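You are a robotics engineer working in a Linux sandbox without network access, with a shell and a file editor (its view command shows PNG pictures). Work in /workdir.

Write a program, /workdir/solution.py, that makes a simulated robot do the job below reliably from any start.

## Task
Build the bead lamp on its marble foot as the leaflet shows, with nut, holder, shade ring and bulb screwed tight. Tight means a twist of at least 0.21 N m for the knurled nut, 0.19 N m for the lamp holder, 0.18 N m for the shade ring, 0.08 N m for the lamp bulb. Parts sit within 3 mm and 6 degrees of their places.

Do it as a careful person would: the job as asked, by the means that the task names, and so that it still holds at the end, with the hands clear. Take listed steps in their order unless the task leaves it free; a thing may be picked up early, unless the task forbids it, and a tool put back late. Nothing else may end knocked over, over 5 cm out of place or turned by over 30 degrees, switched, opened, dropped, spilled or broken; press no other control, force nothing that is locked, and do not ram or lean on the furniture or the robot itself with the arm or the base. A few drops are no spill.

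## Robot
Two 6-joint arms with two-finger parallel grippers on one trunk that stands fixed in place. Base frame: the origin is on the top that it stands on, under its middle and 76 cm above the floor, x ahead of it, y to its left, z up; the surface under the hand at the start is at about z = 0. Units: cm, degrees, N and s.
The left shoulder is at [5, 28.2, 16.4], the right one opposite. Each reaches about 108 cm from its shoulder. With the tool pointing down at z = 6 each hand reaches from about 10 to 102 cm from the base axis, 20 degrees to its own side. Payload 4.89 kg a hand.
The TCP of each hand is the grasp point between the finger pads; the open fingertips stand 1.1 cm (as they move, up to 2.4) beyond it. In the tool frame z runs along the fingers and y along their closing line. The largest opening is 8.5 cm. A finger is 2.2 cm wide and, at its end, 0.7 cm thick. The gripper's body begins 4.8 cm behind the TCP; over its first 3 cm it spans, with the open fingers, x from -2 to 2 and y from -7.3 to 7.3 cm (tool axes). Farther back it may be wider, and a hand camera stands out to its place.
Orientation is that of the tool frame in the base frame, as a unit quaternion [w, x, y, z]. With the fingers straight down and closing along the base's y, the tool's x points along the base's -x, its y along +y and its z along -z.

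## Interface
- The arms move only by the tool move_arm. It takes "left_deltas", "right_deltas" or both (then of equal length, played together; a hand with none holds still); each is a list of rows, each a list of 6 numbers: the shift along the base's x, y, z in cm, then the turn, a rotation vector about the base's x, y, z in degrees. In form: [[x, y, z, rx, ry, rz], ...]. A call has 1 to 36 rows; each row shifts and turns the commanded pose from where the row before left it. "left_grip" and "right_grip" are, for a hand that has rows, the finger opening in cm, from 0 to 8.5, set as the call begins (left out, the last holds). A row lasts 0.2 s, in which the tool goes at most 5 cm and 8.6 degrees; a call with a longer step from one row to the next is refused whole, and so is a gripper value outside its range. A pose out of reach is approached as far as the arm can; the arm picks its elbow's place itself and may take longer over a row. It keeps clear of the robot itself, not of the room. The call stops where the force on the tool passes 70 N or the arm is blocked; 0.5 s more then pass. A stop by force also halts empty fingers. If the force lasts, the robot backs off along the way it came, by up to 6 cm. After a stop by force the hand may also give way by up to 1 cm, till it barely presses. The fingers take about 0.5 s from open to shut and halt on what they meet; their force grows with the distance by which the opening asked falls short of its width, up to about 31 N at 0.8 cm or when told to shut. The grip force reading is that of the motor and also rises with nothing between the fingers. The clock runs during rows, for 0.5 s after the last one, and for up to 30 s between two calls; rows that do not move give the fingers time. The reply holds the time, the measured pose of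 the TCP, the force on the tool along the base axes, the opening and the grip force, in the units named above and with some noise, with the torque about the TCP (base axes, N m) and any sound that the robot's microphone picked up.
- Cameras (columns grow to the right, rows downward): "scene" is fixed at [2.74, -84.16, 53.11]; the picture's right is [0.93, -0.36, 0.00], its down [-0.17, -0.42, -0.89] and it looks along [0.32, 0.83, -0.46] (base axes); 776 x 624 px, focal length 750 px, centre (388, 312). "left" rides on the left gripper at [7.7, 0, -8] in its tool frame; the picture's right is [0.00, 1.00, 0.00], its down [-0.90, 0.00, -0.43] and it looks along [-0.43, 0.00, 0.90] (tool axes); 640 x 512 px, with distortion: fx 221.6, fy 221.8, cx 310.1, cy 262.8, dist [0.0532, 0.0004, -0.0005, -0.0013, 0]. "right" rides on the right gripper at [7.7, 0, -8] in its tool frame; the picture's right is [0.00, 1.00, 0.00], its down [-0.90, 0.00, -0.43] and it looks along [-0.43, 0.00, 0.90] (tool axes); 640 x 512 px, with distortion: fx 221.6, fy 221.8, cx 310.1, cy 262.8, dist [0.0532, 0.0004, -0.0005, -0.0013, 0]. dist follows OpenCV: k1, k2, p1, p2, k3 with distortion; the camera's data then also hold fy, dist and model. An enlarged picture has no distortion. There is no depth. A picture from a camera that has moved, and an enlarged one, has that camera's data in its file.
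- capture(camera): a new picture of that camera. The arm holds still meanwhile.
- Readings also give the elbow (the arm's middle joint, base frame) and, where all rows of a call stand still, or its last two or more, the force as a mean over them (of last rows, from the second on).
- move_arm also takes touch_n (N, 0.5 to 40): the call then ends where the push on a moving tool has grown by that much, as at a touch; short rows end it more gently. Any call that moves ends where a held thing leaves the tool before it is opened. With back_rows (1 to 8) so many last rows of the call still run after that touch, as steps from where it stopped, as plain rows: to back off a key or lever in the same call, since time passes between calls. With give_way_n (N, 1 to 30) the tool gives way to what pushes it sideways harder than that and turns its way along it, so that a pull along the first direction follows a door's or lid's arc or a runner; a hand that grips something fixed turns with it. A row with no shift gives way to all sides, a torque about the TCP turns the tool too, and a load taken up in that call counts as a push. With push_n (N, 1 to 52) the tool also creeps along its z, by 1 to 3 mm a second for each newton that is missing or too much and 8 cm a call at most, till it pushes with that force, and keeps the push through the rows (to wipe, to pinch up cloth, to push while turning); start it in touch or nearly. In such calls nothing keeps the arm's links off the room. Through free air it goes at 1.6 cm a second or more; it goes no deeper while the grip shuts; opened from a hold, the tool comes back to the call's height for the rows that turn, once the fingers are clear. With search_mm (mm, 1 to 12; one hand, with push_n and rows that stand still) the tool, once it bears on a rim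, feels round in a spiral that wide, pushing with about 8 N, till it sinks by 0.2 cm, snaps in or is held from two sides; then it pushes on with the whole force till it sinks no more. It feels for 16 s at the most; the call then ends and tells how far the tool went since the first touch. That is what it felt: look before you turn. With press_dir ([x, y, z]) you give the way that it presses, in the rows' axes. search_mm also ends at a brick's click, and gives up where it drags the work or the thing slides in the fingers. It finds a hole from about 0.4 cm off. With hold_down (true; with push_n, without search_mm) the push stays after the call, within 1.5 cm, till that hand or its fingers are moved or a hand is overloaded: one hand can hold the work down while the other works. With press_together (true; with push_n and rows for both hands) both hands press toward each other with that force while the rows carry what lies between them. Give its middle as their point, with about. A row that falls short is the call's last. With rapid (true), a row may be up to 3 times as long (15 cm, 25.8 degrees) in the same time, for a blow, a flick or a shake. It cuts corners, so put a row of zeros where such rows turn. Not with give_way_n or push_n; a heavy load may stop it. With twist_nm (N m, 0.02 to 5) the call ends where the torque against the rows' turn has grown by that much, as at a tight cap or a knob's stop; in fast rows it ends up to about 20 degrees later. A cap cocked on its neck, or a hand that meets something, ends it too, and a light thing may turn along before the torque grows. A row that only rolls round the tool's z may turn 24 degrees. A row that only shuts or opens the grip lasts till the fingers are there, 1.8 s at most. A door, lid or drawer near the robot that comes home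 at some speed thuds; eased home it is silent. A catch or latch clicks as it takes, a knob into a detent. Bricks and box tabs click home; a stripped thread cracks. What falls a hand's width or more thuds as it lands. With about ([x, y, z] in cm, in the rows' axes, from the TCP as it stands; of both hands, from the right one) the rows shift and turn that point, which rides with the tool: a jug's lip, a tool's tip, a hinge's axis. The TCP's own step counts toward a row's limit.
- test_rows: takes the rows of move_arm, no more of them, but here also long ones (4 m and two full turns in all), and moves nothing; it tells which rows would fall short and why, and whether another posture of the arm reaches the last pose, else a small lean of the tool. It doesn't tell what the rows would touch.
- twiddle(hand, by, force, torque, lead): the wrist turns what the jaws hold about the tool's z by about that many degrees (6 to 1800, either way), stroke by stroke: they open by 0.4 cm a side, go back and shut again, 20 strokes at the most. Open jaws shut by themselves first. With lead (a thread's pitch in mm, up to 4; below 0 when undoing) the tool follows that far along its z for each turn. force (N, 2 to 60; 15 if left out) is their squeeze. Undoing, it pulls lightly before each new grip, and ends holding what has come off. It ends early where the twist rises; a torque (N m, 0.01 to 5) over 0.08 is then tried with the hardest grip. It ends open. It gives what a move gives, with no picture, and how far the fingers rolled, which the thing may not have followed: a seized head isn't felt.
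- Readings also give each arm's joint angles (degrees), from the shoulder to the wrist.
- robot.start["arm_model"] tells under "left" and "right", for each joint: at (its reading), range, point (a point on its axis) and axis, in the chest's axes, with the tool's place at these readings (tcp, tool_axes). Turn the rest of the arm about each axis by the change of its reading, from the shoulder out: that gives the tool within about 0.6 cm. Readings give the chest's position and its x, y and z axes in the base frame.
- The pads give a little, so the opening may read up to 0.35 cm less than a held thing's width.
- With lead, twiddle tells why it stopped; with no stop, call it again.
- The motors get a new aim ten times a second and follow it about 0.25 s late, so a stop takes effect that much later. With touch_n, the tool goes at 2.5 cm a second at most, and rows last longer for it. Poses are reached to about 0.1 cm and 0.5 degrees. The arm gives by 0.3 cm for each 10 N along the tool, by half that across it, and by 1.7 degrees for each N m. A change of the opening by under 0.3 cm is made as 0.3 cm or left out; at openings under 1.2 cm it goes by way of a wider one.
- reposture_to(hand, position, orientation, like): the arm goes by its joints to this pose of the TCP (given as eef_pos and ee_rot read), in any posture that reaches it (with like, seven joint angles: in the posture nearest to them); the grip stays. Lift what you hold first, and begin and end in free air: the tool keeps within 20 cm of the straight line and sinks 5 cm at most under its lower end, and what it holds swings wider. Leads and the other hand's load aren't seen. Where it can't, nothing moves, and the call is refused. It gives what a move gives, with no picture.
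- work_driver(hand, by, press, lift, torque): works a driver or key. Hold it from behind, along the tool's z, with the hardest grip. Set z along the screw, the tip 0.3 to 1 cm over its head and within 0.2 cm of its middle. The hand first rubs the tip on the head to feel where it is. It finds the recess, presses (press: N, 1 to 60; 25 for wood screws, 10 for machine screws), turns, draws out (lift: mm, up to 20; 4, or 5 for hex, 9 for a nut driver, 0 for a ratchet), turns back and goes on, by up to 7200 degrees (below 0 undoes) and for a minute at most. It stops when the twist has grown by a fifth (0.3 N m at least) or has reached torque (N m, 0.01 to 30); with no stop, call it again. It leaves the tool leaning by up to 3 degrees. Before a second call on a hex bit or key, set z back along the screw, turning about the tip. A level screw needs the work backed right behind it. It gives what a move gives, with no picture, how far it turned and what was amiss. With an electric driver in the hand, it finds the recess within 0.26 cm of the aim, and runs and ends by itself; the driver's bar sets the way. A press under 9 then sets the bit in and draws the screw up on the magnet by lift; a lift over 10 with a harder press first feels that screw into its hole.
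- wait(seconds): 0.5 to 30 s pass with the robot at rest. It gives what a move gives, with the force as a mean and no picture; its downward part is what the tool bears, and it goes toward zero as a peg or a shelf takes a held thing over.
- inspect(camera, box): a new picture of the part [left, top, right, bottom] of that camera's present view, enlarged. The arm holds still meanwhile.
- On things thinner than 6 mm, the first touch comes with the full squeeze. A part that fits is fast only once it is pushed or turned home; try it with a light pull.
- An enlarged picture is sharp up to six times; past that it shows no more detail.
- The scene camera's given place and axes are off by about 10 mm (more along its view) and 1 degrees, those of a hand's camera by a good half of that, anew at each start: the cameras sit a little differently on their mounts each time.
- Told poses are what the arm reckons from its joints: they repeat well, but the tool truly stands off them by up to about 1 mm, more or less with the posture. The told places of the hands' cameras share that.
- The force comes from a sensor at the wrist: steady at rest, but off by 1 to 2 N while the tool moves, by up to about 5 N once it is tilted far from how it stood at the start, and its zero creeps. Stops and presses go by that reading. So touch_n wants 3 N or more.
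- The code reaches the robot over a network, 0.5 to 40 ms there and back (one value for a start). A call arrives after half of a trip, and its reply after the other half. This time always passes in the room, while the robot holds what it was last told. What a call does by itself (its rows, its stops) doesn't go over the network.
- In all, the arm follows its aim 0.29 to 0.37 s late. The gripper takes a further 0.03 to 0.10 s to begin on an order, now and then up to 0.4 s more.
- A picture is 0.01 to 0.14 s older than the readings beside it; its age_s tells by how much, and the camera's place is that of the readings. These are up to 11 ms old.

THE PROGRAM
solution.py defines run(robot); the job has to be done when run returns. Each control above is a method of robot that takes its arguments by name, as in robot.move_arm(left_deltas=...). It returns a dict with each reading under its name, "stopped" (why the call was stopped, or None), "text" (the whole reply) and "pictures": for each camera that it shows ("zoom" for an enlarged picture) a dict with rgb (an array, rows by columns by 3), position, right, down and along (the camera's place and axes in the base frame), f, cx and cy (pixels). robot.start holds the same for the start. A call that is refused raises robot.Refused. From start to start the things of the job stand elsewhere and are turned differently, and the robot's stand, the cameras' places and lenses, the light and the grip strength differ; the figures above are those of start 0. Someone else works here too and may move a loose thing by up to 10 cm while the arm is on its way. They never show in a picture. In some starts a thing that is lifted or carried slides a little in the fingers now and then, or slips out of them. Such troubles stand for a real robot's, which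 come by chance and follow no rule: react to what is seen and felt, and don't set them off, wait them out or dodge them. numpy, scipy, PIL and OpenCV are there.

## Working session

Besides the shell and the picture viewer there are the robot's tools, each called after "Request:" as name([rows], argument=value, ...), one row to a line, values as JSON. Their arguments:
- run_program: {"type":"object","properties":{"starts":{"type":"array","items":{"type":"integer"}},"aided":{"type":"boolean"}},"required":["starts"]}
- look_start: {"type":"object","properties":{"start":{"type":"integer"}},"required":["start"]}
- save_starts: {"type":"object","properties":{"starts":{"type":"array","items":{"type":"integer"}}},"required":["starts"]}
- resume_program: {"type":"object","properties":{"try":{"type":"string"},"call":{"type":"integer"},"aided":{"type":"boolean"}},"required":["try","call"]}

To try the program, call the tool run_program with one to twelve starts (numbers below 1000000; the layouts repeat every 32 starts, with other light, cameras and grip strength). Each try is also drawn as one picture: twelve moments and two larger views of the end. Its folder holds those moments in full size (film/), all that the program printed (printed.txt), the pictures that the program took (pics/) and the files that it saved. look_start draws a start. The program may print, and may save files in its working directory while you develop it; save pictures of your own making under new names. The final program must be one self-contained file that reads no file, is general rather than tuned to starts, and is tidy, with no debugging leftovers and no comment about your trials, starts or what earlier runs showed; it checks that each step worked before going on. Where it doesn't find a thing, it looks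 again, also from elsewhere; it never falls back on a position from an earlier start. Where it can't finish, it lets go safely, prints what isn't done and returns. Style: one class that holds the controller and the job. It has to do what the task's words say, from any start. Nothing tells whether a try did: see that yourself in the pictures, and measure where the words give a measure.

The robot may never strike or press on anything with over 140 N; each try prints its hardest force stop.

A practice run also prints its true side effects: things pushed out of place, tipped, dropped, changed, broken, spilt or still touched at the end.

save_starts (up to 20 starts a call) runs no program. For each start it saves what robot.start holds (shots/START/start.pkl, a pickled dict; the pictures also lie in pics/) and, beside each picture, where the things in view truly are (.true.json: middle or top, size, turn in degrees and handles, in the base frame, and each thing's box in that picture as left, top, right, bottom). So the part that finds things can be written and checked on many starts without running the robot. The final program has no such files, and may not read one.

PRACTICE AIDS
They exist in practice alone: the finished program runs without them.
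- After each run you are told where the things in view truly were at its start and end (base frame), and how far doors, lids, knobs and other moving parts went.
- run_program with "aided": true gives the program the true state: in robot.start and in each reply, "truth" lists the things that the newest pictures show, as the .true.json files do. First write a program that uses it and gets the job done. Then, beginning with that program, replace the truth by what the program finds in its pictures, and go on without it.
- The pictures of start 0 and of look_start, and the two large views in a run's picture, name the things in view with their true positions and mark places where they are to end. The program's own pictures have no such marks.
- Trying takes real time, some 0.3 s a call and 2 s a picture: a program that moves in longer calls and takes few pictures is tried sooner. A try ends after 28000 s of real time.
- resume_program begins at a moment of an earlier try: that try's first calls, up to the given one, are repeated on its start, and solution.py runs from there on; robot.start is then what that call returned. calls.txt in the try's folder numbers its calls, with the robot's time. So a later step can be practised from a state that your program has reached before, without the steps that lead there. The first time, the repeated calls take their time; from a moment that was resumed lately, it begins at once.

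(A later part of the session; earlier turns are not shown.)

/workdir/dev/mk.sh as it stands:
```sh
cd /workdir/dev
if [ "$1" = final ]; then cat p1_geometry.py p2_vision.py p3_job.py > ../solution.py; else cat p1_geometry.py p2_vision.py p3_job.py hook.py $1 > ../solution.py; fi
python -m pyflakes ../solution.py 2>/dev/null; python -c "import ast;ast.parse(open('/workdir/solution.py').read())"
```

```bash
cd /workdir; cat dev/p3_job.py | sed -n 520,940p
```

```text
        return sorted(options, key=lambda option: option.cost)

    def first_in_reach(self, grasps, tolerance=2.5):
        """The best of these grasps that the working hand can get to, or None."""
        for grasp in grasps[:24]:
            if grasp.cost < grasps[0].cost + tolerance and self.route(shifted(grasp, -8 * grasp.axes[:, 2]), grasp):
                return grasp
        return None

    def examine(self, thing, grasp):
        """Looks at a part from beside and from over its grasp; gives its true pose, or None if it isn't there."""
        over, views = shifted(grasp, -8 * grasp.axes[:, 2]), []
        size = np.hypot(thing.shape.radius, thing.shape.height / 2) + 1.5
        asides = [shifted(over, over.axes @ offset) for offset in ((0, 9, -2), (0, -9, -2), (-9, 0, -2), (-9, 0, -8))]
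        for aside in sorted(asides[:3], key=lambda at: apart(at.place, self.aim[self.hand].place)) + asides[3:]:
            way = self.clearance([aside], 8.5)[0] > 1.5 and self.route(aside, over)
            if way:
                self.go(*way, step=4.5, grip=grasp.opening)
                views.append(self.look(thing.centre, size))
                break
        self.travel(over, grip=grasp.opening)
        views.append(self.look(thing.centre, size))
        found = closest_fit(thing, views, self.lamp)
        self.loose = [other for other in self.loose if other is not thing]
        if found.score < 0.75 * SEEN or not plausible(found):
            self.mistaken.append(thing)
            return None, views[-1]
        self.loose.append(found)
        return found, views[-1]

    def pick_up(self, task):
        """Finds a part and takes it, if possible with the hand that has to go on with it."""
        name = task.name
        for _ in range(4):
            if not any(thing.name == name and thing.score > SEEN for thing in self.loose):
                self.survey(name)
            guess = max((thing for thing in self.loose if thing.name == name), key=lambda t: t.score)
            first = 'left' if name == 'bulb' and lies(guess) else 'right' if task.twist else self.hand
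            for hand, tolerance in ((first, 2.5), (OTHER[first], 2.5), (OTHER[first], 20), (first, 20)):
                self.work_with(hand)
                planned = self.first_in_reach(self.grasps(guess), tolerance)
                if planned:
                    break
            else:
                self.loose = [other for other in self.loose if other is not guess]
                self.mistaken.append(guess)
                raise RuntimeError(f'neither hand can get to the {name}')
            thing, view = self.examine(guess, planned)
            if not thing or thing.score <= SEEN < guess.score:
                print(f'The {name} is not where it was.')
                continue
            options = self.grasps(thing, view)
            for option in options:
                option.cost += np.linalg.norm(spin_between(option, planned)) / 200
            grasp = self.first_in_reach(sorted(options, key=lambda option: option.cost), 20)
            if grasp and self.lift(thing, grasp):
                return
            if thing.score <= SEEN:
                self.mistaken.append(thing)
        raise RuntimeError(f'the {name} could not be picked up')

    def lift(self, thing, grasp):
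        """Takes hold of a part and lifts it; tells whether it came along."""
        self.travel(shifted(grasp, 8 * UP), grip=grasp.opening)
        if self.close_on(thing, grasp):
            self.move(shifted(self.aim[self.hand], 3 * UP), step=1.0)
        if self.held and self.gripping():
            self.loose = [other for other in self.loose if other is not thing]
            return True
        self.held = None
        self.failed_grasps.append(grasp)
        self.set_fingers(grasp.opening)
        self.go(shifted(grasp, 8 * UP))
        return False

    def close_on(self, thing, grasp):
        """Lowers the open fingers round a part and shuts them; tells whether they have it."""
        over_it = thing.centre[2] + depth_below(thing.shape, -thing.axis) + 3.2
        self.settle(pose(at_height(grasp.place, over_it), grasp.axes))
        if self.move(grasp, step=0.45, touch_n=6) and self.measured().place[2] > grasp.place[2] + 0.2:
            return False
        self.set_fingers(grasp.width - 0.6 if thing.name == 'shade' else 0)
        self.held, self.held_width = in_tool(self.measured(), thing), grasp.width
        if thing.name != 'dish':
            self.held.centre[1] = 0
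        if not self.gripping():
            self.held = None
        return bool(self.held)

    def hand_over(self):
        """The left hand, which has the bulb by its base, turns it upright for the right hand to take by the globe."""
        in_left, base_width, shape = self.held, self.held_width, self.held.shape
        tilted = swing(HANDOVER.axes @ (in_left.axis * [1, 0, 1]), UP) @ HANDOVER.axes
        offer = pose(HANDOVER.place - tilted @ in_left.centre, tilted)
        approach = [self.ready('left'), shifted(offer, -8 * tilted[:, 2])]
        grasp = shifted(HANDOVER, (shape.tips - shape.height / 2 + fingertip(shape.grip)) * UP)
        self.travel(approach[0])
        self.unpark('right')
        self.go(shifted(grasp, 10 * UP), hand='right', grip=shape.grip + 2.4)
        try:
            self.go(approach[1], offer, step=3.0)
            self.hand, self.held = 'right', None
            bulb = self.spot(part('bulb', HANDOVER.place), self.look(HANDOVER.place, 4.5), (), 1.0)
            bulb = bulb if bulb.score > 0.5 * SEEN else part('bulb', HANDOVER.place)
            if not self.close_on(bulb, Record(**vars(shifted(grasp, bulb.centre - HANDOVER.place)), width=shape.grip)):
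                raise RuntimeError('the right hand did not get the bulb')
            self.set_fingers(base_width + 1.2, 'left')
        finally:
            if self.hand == 'right' and not self.held:
                self.set_fingers(shape.grip + 2.4)
                self.move(shifted(grasp, 10 * UP))
                self.hand, self.held, self.held_width = 'left', in_left, base_width
            self.move(*approach[::-1], hand='left', step=3.0)
            self.park(OTHER[self.hand])

    def free_spot(self):
        """A bare place on the table beside the foot, in reach of both hands."""
        def cost(place):
            busy = 0.0
            for top in self.overheads:
                column, row = np.round(project(top, at_height(place, top.z))).astype(int)
                window = np.s_[max(row - 40, 0):max(row + 40, 0), max(column - 40, 0):max(column + 40, 0)]
                if top.valid[window].sum() > 3000:
                    busy = max(busy, float((top.maps.max(axis=0)[window] > 110).mean()))
            room = min([apart(place, thing.centre) - thing.shape.radius for thing in self.loose + self.lamp])
            return 60 * busy + max(9 - room, 0) + 0.1 * apart(place, self.lamp[0].centre + (3, 14, 0))

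        return min((at_height(self.lamp[0].centre + (dx, dy, 0), 0) for dx in range(-3, 10, 3)
                    for dy in range(11, 24, 3)), key=cost)

    def set_down(self):
        """Puts the held part on a bare place, where it comes to lie flat and can be taken anew."""
        name, place, goals = self.held.name, self.free_spot(), []
        slant = 0 if name == 'bulb' else righting_slant(self.held.axis)[0]
        usual = -160 if name == 'bulb' and self.held.axis[0] > 0.7 else 0
        for yaw, share in product(range(-180, 180, 20), (1, 0.7) if slant else (1,)):
            axes = downward(usual + yaw) @ turn(Y, share * slant)
            load = carried(pose((0, 0, 0), axes), self.held)
            goal = pose(place + depth_below(load.shape, load.axis) * UP - load.centre, axes)
            room = self.clearance([goal], self.held_width + 1.6)[0]
            goal.cost = self.awkwardness(goal, room) + abs(yaw) / 100 - 10 * share
            goals.append(goal)
        goal = next((goal for goal in sorted(goals, key=lambda goal: goal.cost)
                     if self.route(shifted(goal, 4 * UP), goal, shifted(goal, 8 * UP))), None)
        if not goal:
            raise RuntimeError(f'there is no way to put the {name} down')
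        self.travel(shifted(goal, 4 * UP))
        self.move(shifted(goal, -0.1 * UP), step=0.4, touch_n=4)
        load = carried(self.measured(), self.held)
        self.release()
        self.act('wait', seconds=2.0)
        self.go(shifted(self.aim[self.hand], 8 * UP), step=2.0)
        resting = load if lies(load) else part(name, at_height(load.centre, load.shape.height / 2))
        self.loose.append(part(name, resting.centre, resting.axis, 1.0))

    def release(self):
        self.set_fingers(self.measured().opening + 1.55)
        self.held = None

    # ------------------------------------------------------------ assembling

    def guide_of(self, task):
        if task.guide == 'rod tip':
            return part('rod tip', at_height(self.lamp[0].centre, 12.0))
        return next(thing for thing in self.lamp if thing.name == task.guide)

    def sighting_pose(self, task, axes):
        """A pose over the lamp from which the camera sees the guide past the held part."""
        guide, shape = self.guide_of(task), self.held.shape
        hanging = self.held.centre[2] + shape.height / 2
        z = self.safe_height() + 1
        reach = (7.7 - max(shape.radius, 1.3)) * (8 + z - task.mouth) / (8 + hanging)
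        aside = max(8.3 + max(guide.shape.radius, 1.8) - reach, 0)
        return pose(at_height(guide.centre, z) - axes @ (aside, self.held.centre[1], 0), axes)

    def sight_guide(self, task):
        """Measures where the guide stands; tells whether it was seen."""
        guide = self.guide_of(task)
        marker = self.lamp[-1] if task.guide == 'rod tip' else guide
        view = self.look((guide.centre + marker.centre) / 2,
                         marker.shape.radius + 1.5 + 0.25 * (guide.centre[2] - marker.centre[2]))
        others = [thing for thing in self.lamp if thing is not marker] + [carried(view.hand, self.held)]
        found = self.spot(marker, view, others)
        if found.score < 0.75 * SEEN:
            return False
        self.centre_lamp(found.centre)
        if marker is not guide:
            others = self.lamp[1:] + others[-1:]
            tip = refine(self.guide_of(task), [view], (0.2, 0.15, 0.1, 0.06, 0.06), others, (1, 1, 0, 0))
            if tip.score > 0.5 * SEEN and apart(tip.centre, found.centre) < 0.3:
                self.centre_lamp(tip.centre)
        return True

    def sight_load(self):
        """How the held part sits in the fingers now, in the tool's frame."""
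        expected = carried(self.measured(), self.held)
        view = self.look(expected.centre, np.hypot(expected.shape.radius, expected.shape.height / 2) + 1)
        if not self.gripping():
            raise RuntimeError(f'the {expected.name} has slipped out')
        steady = refine(expected, [view], (0.2, 0.15, 0.1, 0.06, 0.06), self.lamp, (1, 1, 0, 0))
        slides = [(0, 0.4, 0), (0, 1.2, 0), (0, 2.2, 0), (0.4, 0, 0), (-0.4, 0, 0), (0, 0, 10), (0, 0, -10)]
        starts = [steady] + [part(expected.name, expected.centre + view.hand.axes @ (x, 0, z),
                                  turn(view.hand.axes[:, 1], tilt) @ expected.axis) for x, z, tilt in slides]
        slid = max((refine(start, [view], others=self.lamp) for start in starts), key=lambda t: t.score)
        moved = angle(slid.axis, steady.axis) > 3 or abs(slid.centre[2] - steady.centre[2]) > 0.27
        return in_tool(view.hand, slid if slid.score > (0.8 if moved else 1.2) * steady.score else steady)

    def check_hold(self):
        """Measures how the part sits in the fingers; tells whether it sits square enough to be fitted."""
        before, seen = self.held, self.sight_load()
        if seen.score < 0.75 * SEEN:
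            return False
        self.held = seen
        leeway = 4 if seen.name == 'bulb' else 2 if seen.shape.radius > 3 else 1
        return (angle(seen.axis, -UP) < 4 * leeway and abs(seen.centre[0]) < 0.35 * leeway
                and abs(seen.centre[2] - before.centre[2]) < 0.4 * leeway)

    def over_guide(self, axes, underside, nudge=(0, 0)):
        """The pose that holds the part upright on the lamp's axis, with its underside at this height."""
        axes = swing(axes @ self.held.axis, UP) @ axes
        bottom = axes @ (self.held.centre - self.held.axis * self.held.shape.height / 2)
        return pose(at_height(self.lamp[0].centre[:2] + nudge, underside) - bottom, axes)

    def underside(self):
        return carried(self.measured(), self.held).centre[2] - self.held.shape.height / 2

    def put_on(self, task):
        """Leaves a part in its place on the lamp, or started on its thread."""
        axes = downward(90 if task.twist else 0)
        if not (self.offered and not self.held and self.in_place(task, task.thread or task.seat, self.lamp)):
            self.offered = False
            self.fetch(task, axes)
            if task.twist:
                self.steady_foot()
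            self.offered = True
            self.enter(task, axes)
            self.release()
            if not task.twist and not self.in_place(task, task.seat, self.lamp):
                raise RuntimeError(f'the {task.name} is not in its place')
        self.offered = False
        self.lamp.append(part(task.name, at_height(self.lamp[0].centre, task.seat + SHAPES[task.name].height / 2)))

    def fetch(self, task, axes):
        """Brings a part over the lamp, square in the fingers; what has to be screwed, in the right hand."""
        for _ in range(6):
            if not self.held:
                self.pick_up(task)
            if task.name == 'bulb' and self.hand == 'left' and self.held.axis[0] < -0.9 and self.held_width < 2:
                self.hand_over()
            if (angle(self.held.axis, -UP) < (16 if task.name == 'bulb' else 4)
                    and not (task.twist and self.hand == 'left')):
                self.travel(self.sighting_pose(task, axes))
                if self.check_hold():
                    if self.sight_guide(task):
                        return
                    self.set_down()
                    self.find_lamp()
                    continue
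            self.set_down()
        raise RuntimeError(f'the {task.name} could not be lined up with the lamp')

    def enter(self, task, axes):
        """Lowers the held part onto its guide, feeling round for the way in if it lands on the rim."""
        nudges = [np.zeros(2)] * 2 + [0.16 * level(azimuth)[:2] for azimuth in (0, 180, 90, 270)]
        for attempt, nudge in enumerate(nudges):
            if attempt or task.twist:
                self.go(pose(at_height(self.aim[self.hand].place, self.safe_height() + 1), axes), step=2.0)
                self.go(self.sighting_pose(task, axes))
                if not (self.check_hold() and self.sight_guide(task)):
                    raise RuntimeError(f'the {task.name} and the lamp could not be lined up')
            self.go(pose(at_height(self.over_guide(axes, 0).place, self.aim[self.hand].place[2]), axes), step=2.0)
            self.settle(self.over_guide(axes, task.mouth + 0.6, nudge))
            if self.start_thread(task, axes, nudge) if task.twist else self.slip_on(task, axes, nudge):
                return
            lifted = shifted(self.aim[self.hand], (task.mouth + 0.6 - self.underside()) * UP)
            self.go(lifted, step=0.3, touch_n=8)
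            self.go(self.halfway(lifted, pose(lifted.place, axes)), pose(lifted.place, axes))
        self.take_stock()
        self.set_down()
        raise RuntimeError(f'the {task.name} would not go on')

    def feel_down(self, axes, underside, nudge, step, force):
        """Lowers the held part until it meets something or is down at this height; gives where it is then."""
        self.move(self.over_guide(axes, underside, nudge), step=step, touch_n=force)
        if not self.gripping():
            raise RuntimeError(f'the {self.held.name} has slipped out')
        return self.underside()

    def slip_on(self, task, axes, nudge):
        """Takes a part without a thread as far down its guide as the hand can go; tells whether it went on."""
        if task.guide == 'rod tip':
            if self.feel_down(axes, task.mouth - 0.9, nudge, 0.12, 5) > task.mouth - 0.35:
                return False
            lowest = max(task.seat + 0.05, task.mouth - 4.4 - self.measured().place[2] + self.underside())
            return self.feel_down(axes, lowest, nudge, 0.35, 8) < task.mouth - 0.8
        reached = self.feel_down(axes, task.seat - 0.1, nudge, 0.1, 4)
        if task.seat + 0.3 < reached < task.mouth - 0.35:
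            reached = self.feel_down(axes, task.seat, nudge, 0.1, 7)
        seen = self.sight_load()
        if seen.score > SEEN and angle(seen.axis, self.held.axis) > 6:
            self.held = seen
            raise RuntimeError(f'the {task.name} has caught on the rim')
        return reached < task.seat + 0.3

    def in_place(self, task, underside, beneath):
        """Backs off and checks by eye that a part sits upright at this height on the lamp's axis."""
        thing = part(task.name, at_height(self.lamp[0].centre, underside + SHAPES[task.name].height / 2))
        z = max(self.safe_height(), underside + thing.shape.height + 5) + 2
        self.go(pose(at_height(self.aim[self.hand].place, z), self.aim[self.hand].axes), step=2.5)
        views = []
        for offset in ((-2, 0, 0), (2, 8 * SIDE[self.hand], 0), (-6, 4 * SIDE[self.hand], 0)):
            self.travel(pose(at_height(thing.centre, z) + offset, downward(0)))
            views.append(self.look(thing.centre, np.hypot(thing.shape.radius, thing.shape.height / 2) + 1.5))
            found = self.spot(thing, views[-1], beneath, 1.0)
            free = refine(found, views, (0.2, 0.1, 0.1, 0.06), beneath)
            if (len(views) > 1 and found.score > 0.75 * SEEN and apart(found.centre, thing.centre) < 0.8
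                    and angle(free.axis, UP) < (12 if task.name == 'bulb' else 5)
                    and abs(free.centre[2] - thing.centre[2]) < 0.3):
                self.centre_lamp(found.centre)
                return True
        return False

    # ------------------------------------------------------------ screwing

    def steady_foot(self):
        """Presses the marble down with the shut left hand, so that the foot neither tips nor turns along."""
        if self.steadying:
            return
        out = level(75)
        along, beneath = unit(-out - UP), unit(out - UP)
        axes = np.c_[np.cross(beneath, along), beneath, along]
        touch = pose(at_height(self.lamp[0].centre, MARBLE) + 4.4 * out - 2.38 * along - 0.7 * beneath, axes)
        self.unpark('left')
        self.steadying = [shifted(touch, 2.5 * UP + out), shifted(touch, 13 * out + 18 * UP), self.ready('left')]
        self.go(*self.steadying[1::-1], shifted(touch, 0.5 * UP), hand='left', grip=0)
        stopped = self.act('move_arm', left_deltas=STILL * 8, push_n=30, press_dir=[0, 0, -1], hold_down=True)
        self.aim['left'] = self.measured('left')
        if stopped or abs(self.aim['left'].place[2] - touch.place[2]) > 0.9:
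            raise RuntimeError('the left hand did not land on the marble')

    def free_foot(self):
        if self.steadying:
            way, self.steadying = self.steadying, None
            self.aim['left'] = self.measured('left')
            self.move(*[at for at in way if at.place[2] > self.aim['left'].place[2]], hand='left', step=3.0)
            self.park('left')

    def lifting_force(self):
        self.act('wait', seconds=0.5)
        return self.reading[f'{self.hand}_ft_force'][2]

    def twist(self):
        """The twist against tightening, as the mean of a few readings."""
        readings = []
        for _ in range(3):
            self.act('wait', seconds=0.5)
            readings.append(self.reading[f'{self.hand}_moment'][2])
        return float(np.mean(readings))

    def start_thread(self, task, axes, nudge):
        """Sets the part on its thread and turns it in by half a turn; tells whether it then resists a light pull."""
        weightless = self.lifting_force()
        reached = self.feel_down(axes, task.thread - 0.4, nudge, 0.12, 5)
        if task.thread + 0.3 < reached < task.mouth:
            reached = self.feel_down(axes, task.thread - 0.4, nudge, 0.1, 8)
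        if reached > task.thread + 0.3:
            return False
        offset = carried(self.measured(), self.held).centre - self.measured().place
        self.act('move_arm', right_deltas=[[0, 0, 0, 0, 0, -8.0]] * 25, push_n=4, press_dir=[0, 0, -1],
                 about=offset.tolist())
        self.aim['right'] = pushing = self.measured()
        for pull in (0.25, 0.4, 0.55):
            self.move(shifted(pushing, pull * UP), step=0.1)
            if self.lifting_force() < weightless - 2.5:
                self.move(shifted(pushing, 0.05 * UP), step=0.2)
                return True
        return False

    def screw_tight(self, task):
        """Runs the part down its thread, proves the twist at the wrist and checks the result by eye."""
        shape = SHAPES[task.name]
        height = task.seat + shape.tips + fingertip(shape.grip)
        if apart(self.aim['right'].place, self.lamp[0].centre) > 1:
            self.travel(pose(at_height(self.lamp[0].centre, self.safe_height()), downward(0)), grip=shape.grip + 1.5)
        self.steady_foot()
        for _ in range(7):
            yaw = np.degrees(np.arctan2(-self.aim['right'].axes[0, 1], self.aim['right'].axes[1, 1]))
            self.move(pose(at_height(self.lamp[0].centre, height + 0.1), downward(yaw)), step=0.4, touch_n=6)
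            stopped = self.act('twiddle', hand='right', by=900, force=15, lead=0.5, torque=1.3 * task.twist)
            self.aim['right'] = self.measured()
            if stopped and self.proves_tight(task):
                break
        else:
            raise RuntimeError(f'the {task.name} does not come tight')
        seated = self.in_place(task, task.seat, self.lamp[:-1])
        self.free_foot()
        if not seated:
            raise RuntimeError(f'the {task.name} is not seated')

    def proves_tight(self, task):
        """Grips the part hard and turns on in small steps until it bears well over the twist asked for."""
        roll = self.reading['right_joint angles'][-1]
        if roll > 60:
            self.go(pose(self.aim['right'].place, turn(UP, roll - 30) @ self.aim['right'].axes))
        slack = self.twist()
        self.set_fingers(0)
        wanted, borne = 1.2 * task.twist + 0.025, [0.0]
        while borne[-1] < wanted and len(borne) < (32 if max(borne) > task.twist / 2 else 12):
            yielding = len(borne) > 3 and borne[-1] < borne[-2] + 0.06
            self.act('move_arm', right_deltas=[[0, 0, 0, 0, 0, -0.4]] * (round(40 * task.twist) if yielding else 1))
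            borne.append(self.twist() - slack)
        self.aim['right'] = self.measured()
        self.set_fingers(SHAPES[task.name].grip + 1.2)
        print(f'{task.name}: bears a twist of {borne[-1]:.2f} N m')
        return borne[-1] >= wanted


def run(robot):
    LampBuilder(robot).run()
```

```bash
cd /workdir; cat dev/hook.py; cat l.sh m.sh; bash dev/mk.sh; ls runs | tail -30
```

```text
# ---- development hook
import time as _time, pickle as _pickle, functools as _ft, sys as _sys, traceback as _tb
np.set_printoptions(precision=2, suppress=True, linewidth=200)
_NAME={'lamp collar':'collar','lamp spacer':'spacer','knurled nut':'nut','lamp holder':'holder','shade dish':'dish','shade ring':'ring','lamp bulb':'bulb','opal shade':'shade','shade lid':'lid','lamp foot':'foot','oak bead':'oak bead','teal bead':'teal bead','red bead':'red bead'}
_T0=_time.time(); import re as _re; _S={'texts':{''},'truth':[], 'views':[], 'depth':0}
def _fmt(v):
    if isinstance(v,Record):
        if hasattr(v,'centre'): return f'<{v.name} {v.centre} t{(lambda a:180-a if a>150 else a)(angle(v.axis,UP)):.1f} s{v.score:.2f}>'
        if hasattr(v,'place'): return f'<{v.place} yaw{np.degrees(np.arctan2(-v.axes[0,1],v.axes[1,1])):.0f} lean{angle(v.axes[:,2],-UP):.0f}>'
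        if hasattr(v,'seat'): return v.name
        return '<v>'
    if isinstance(v,(list,tuple)): return '['+', '.join(map(_fmt,v))+']'
    if isinstance(v,float): return f'{v:.2f}'
    return str(v)
def _truth(name,c):
    if name=='rod tip': name='foot'
    T=[t for t in _S['truth'] if _NAME.get(t['name'])==name]
    if not T: return ''
    t=min(T,key=lambda t:apart(t['centre'],c)); return f" TRUE d{c-np.array(t['centre'])} t{t['tilt']}"
def _log(self,*a): print(f"[{self.reading['time_s']:.0f}|{_time.time()-_T0:.0f}]",*a,flush=True)
def _wrap(name,extra=None):
    f=getattr(LampBuilder,name)
    def g(self,*a,**k):
        r=f(self,*a,**k); _log(self,name,_fmt(a[:2] if name in('examine','close_on') else a[:1]),'->',_fmt(r),extra(self,a,r) if extra else ''); return r
    setattr(LampBuilder,name,g)
_act=LampBuilder.act
def _act2(self,control,**k):
    r=_act(self,control,**k)
    h=k.get('hand') or ('left' if 'left_deltas' in k else 'right' if 'right_deltas' in k else self.hand); R=self.reading
    ex=' '.join(l for l in R['text'].split('\n') if not l.startswith(('left','right','chest','time_s','truth','head'))).strip()
    key=_re.sub(r'[-\d.]+','',ex)
    if r or control=='twiddle' or 'push_n' in k or key not in _S['texts'] or _re.search('sound|hear|thud|crack',ex):
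        _S['texts'].add(key)
        _log(self,'  act',control,h,R[h+'_eef_pos'],'F',R[h+'_ft_force'],'Mz',R[h+'_moment'][2],'o',R[h+'_opening'],ex.replace('the force on the tool changed by as much as was asked','touch')[:250])
    return r
LampBuilder.act=_act2
def _zoom(self,box):
    r=self.robot.inspect(camera=self.hand,box=[float(v) for v in box]); _S['truth']=r.get('truth') or []
    v=self.view_of(r['pictures']['zoom']); c=_sys._getframe(1); who=c.f_code.co_name
    if who=='look': who=c.f_back.f_code.co_name
    d={k:x for k,x in vars(v).items() if k not in('tone','blurred')}
    slim=lambda t:t and (t.name,t.centre.copy(),t.axis.copy())
    d.update(who=who,time=self.reading['time_s'],truth=_S['truth'],held=slim(self.held),lamp=[slim(t) for t in self.lamp],loose=[slim(t) for t in self.loose],task=self.to_do[0].name if self.to_do else None,side=self.hand,n=len(_S['views']))
    _S['views'].append(d); _pickle.dump(_S['views'],open('views.pkl','wb'))
    return v
LampBuilder.zoom=_zoom
_wrap('calibrate',lambda s,a,r:f'{s.hand} {s.mount_error[s.hand]*[57,57,57,1,1,1]}')
_wrap('survey',lambda s,a,r:' '.join(f'{t.name}({t.centre[0]:.0f},{t.centre[1]:.0f} t{angle(t.axis,UP):.0f} s{t.score:.2f})' for t in s.loose))
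_wrap('find_lamp',lambda s,a,r:_fmt(s.lamp[0]))
_wrap('examine',lambda s,a,r:_truth(r[0].name,r[0].centre) if r[0] else '')
_wrap('close_on',lambda s,a,r:f'{s.hand} o{s.measured().opening} {_fmt(s.held)}')
_wrap('sight_guide',lambda s,a,r:f'{s.lamp[0].centre[:2]}'+_truth(s.lamp[-1].name,s.lamp[-1].centre))
_wrap('spot'); _wrap('set_down'); _wrap('start_thread',lambda s,a,r:f'{s.underside():.2f}'); _wrap('slip_on',lambda s,a,r:f'{s.underside():.2f}'); _wrap('hand_over'); _wrap('sight_load',lambda s,a,r:_truth(r.name,carried(s.measured(),r).centre)); _wrap('lifting_force')
_wrap('in_place',lambda s,a,r:_fmt(_S['fit'])+_truth(a[0].name,_S['fit'].centre))
_refine=refine
def refine(*a,**k):
    _S['fit']=_refine(*a,**k); return _S['fit']
_tw=LampBuilder.twist
def _tw2(self):
    r=_tw(self); print(f'{r:.2f}',end=' '); return r
LampBuilder.twist=_tw2
_run=run
def run(robot):
    try: _run(robot)
    except Exception: _tb.print_exc(file=_sys.stdout)
    print('cpu',_time.process_time(),' '*1500)
# usage: l.sh rundir [from-regex] [width]
f=/workdir/runs/$1/printed.txt
awk -v p="${2:-.}" '$0~p{s=1} s' $f | grep -v -e '] spot ' -e '^ \[' | sed 's/; the commanded pose now.*//; s/  */ /g; s/ lean0//g; s/the twist at the wrist rose to the torque asked for/TORQUE/; s/ (right hand)//' | cut -c1-${3:-200}
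# very compact log: m.sh rundir from-regex
bash /workdir/l.sh $1 "${2:-.}" 600 | grep -v -e lifting_force -e 'twiddle.*900.0' | sed -E 's/examine \[<[^>]*>, <[^>]*>\]/ex/; s/close_on \[<[^>]*>, <\[[^]]*\]/close/; s/\|[0-9]+\]/]/; s/, <v>//; s/act move_arm//; s/ F \[.*stopped in row [0-9]+//; s/sight_load \[\] ->/load/; s/sight_guide \[[a-z ]*\] ->/guide/; s/ \[\] -> None//; s/TRUE //' | awk '/\] survey \[[a-z]/{match($0,/\[[a-z ]+\]/); n=substr($0,RSTART+1,RLENGTH-2); match($0,n"\\([^)]*\\)"); print $1,"survey",substr($0,RSTART,RLENGTH); next}{print}' | cut -c1-${3:-130}
016_start36
016_start38
017_start5
018_start5
019_start37
019_start5
020_start33
021_start33
021_start37
021_start42
021_start48
022_start34
022_start39
023_start40
023_start46
024_start35
024_start40
024_start44
024_start46
024_start51
024_start57
024_start60
024_start62
025_start57
026_start57
027_start57
028_start70
028_start73
029_start67
029_start89
```

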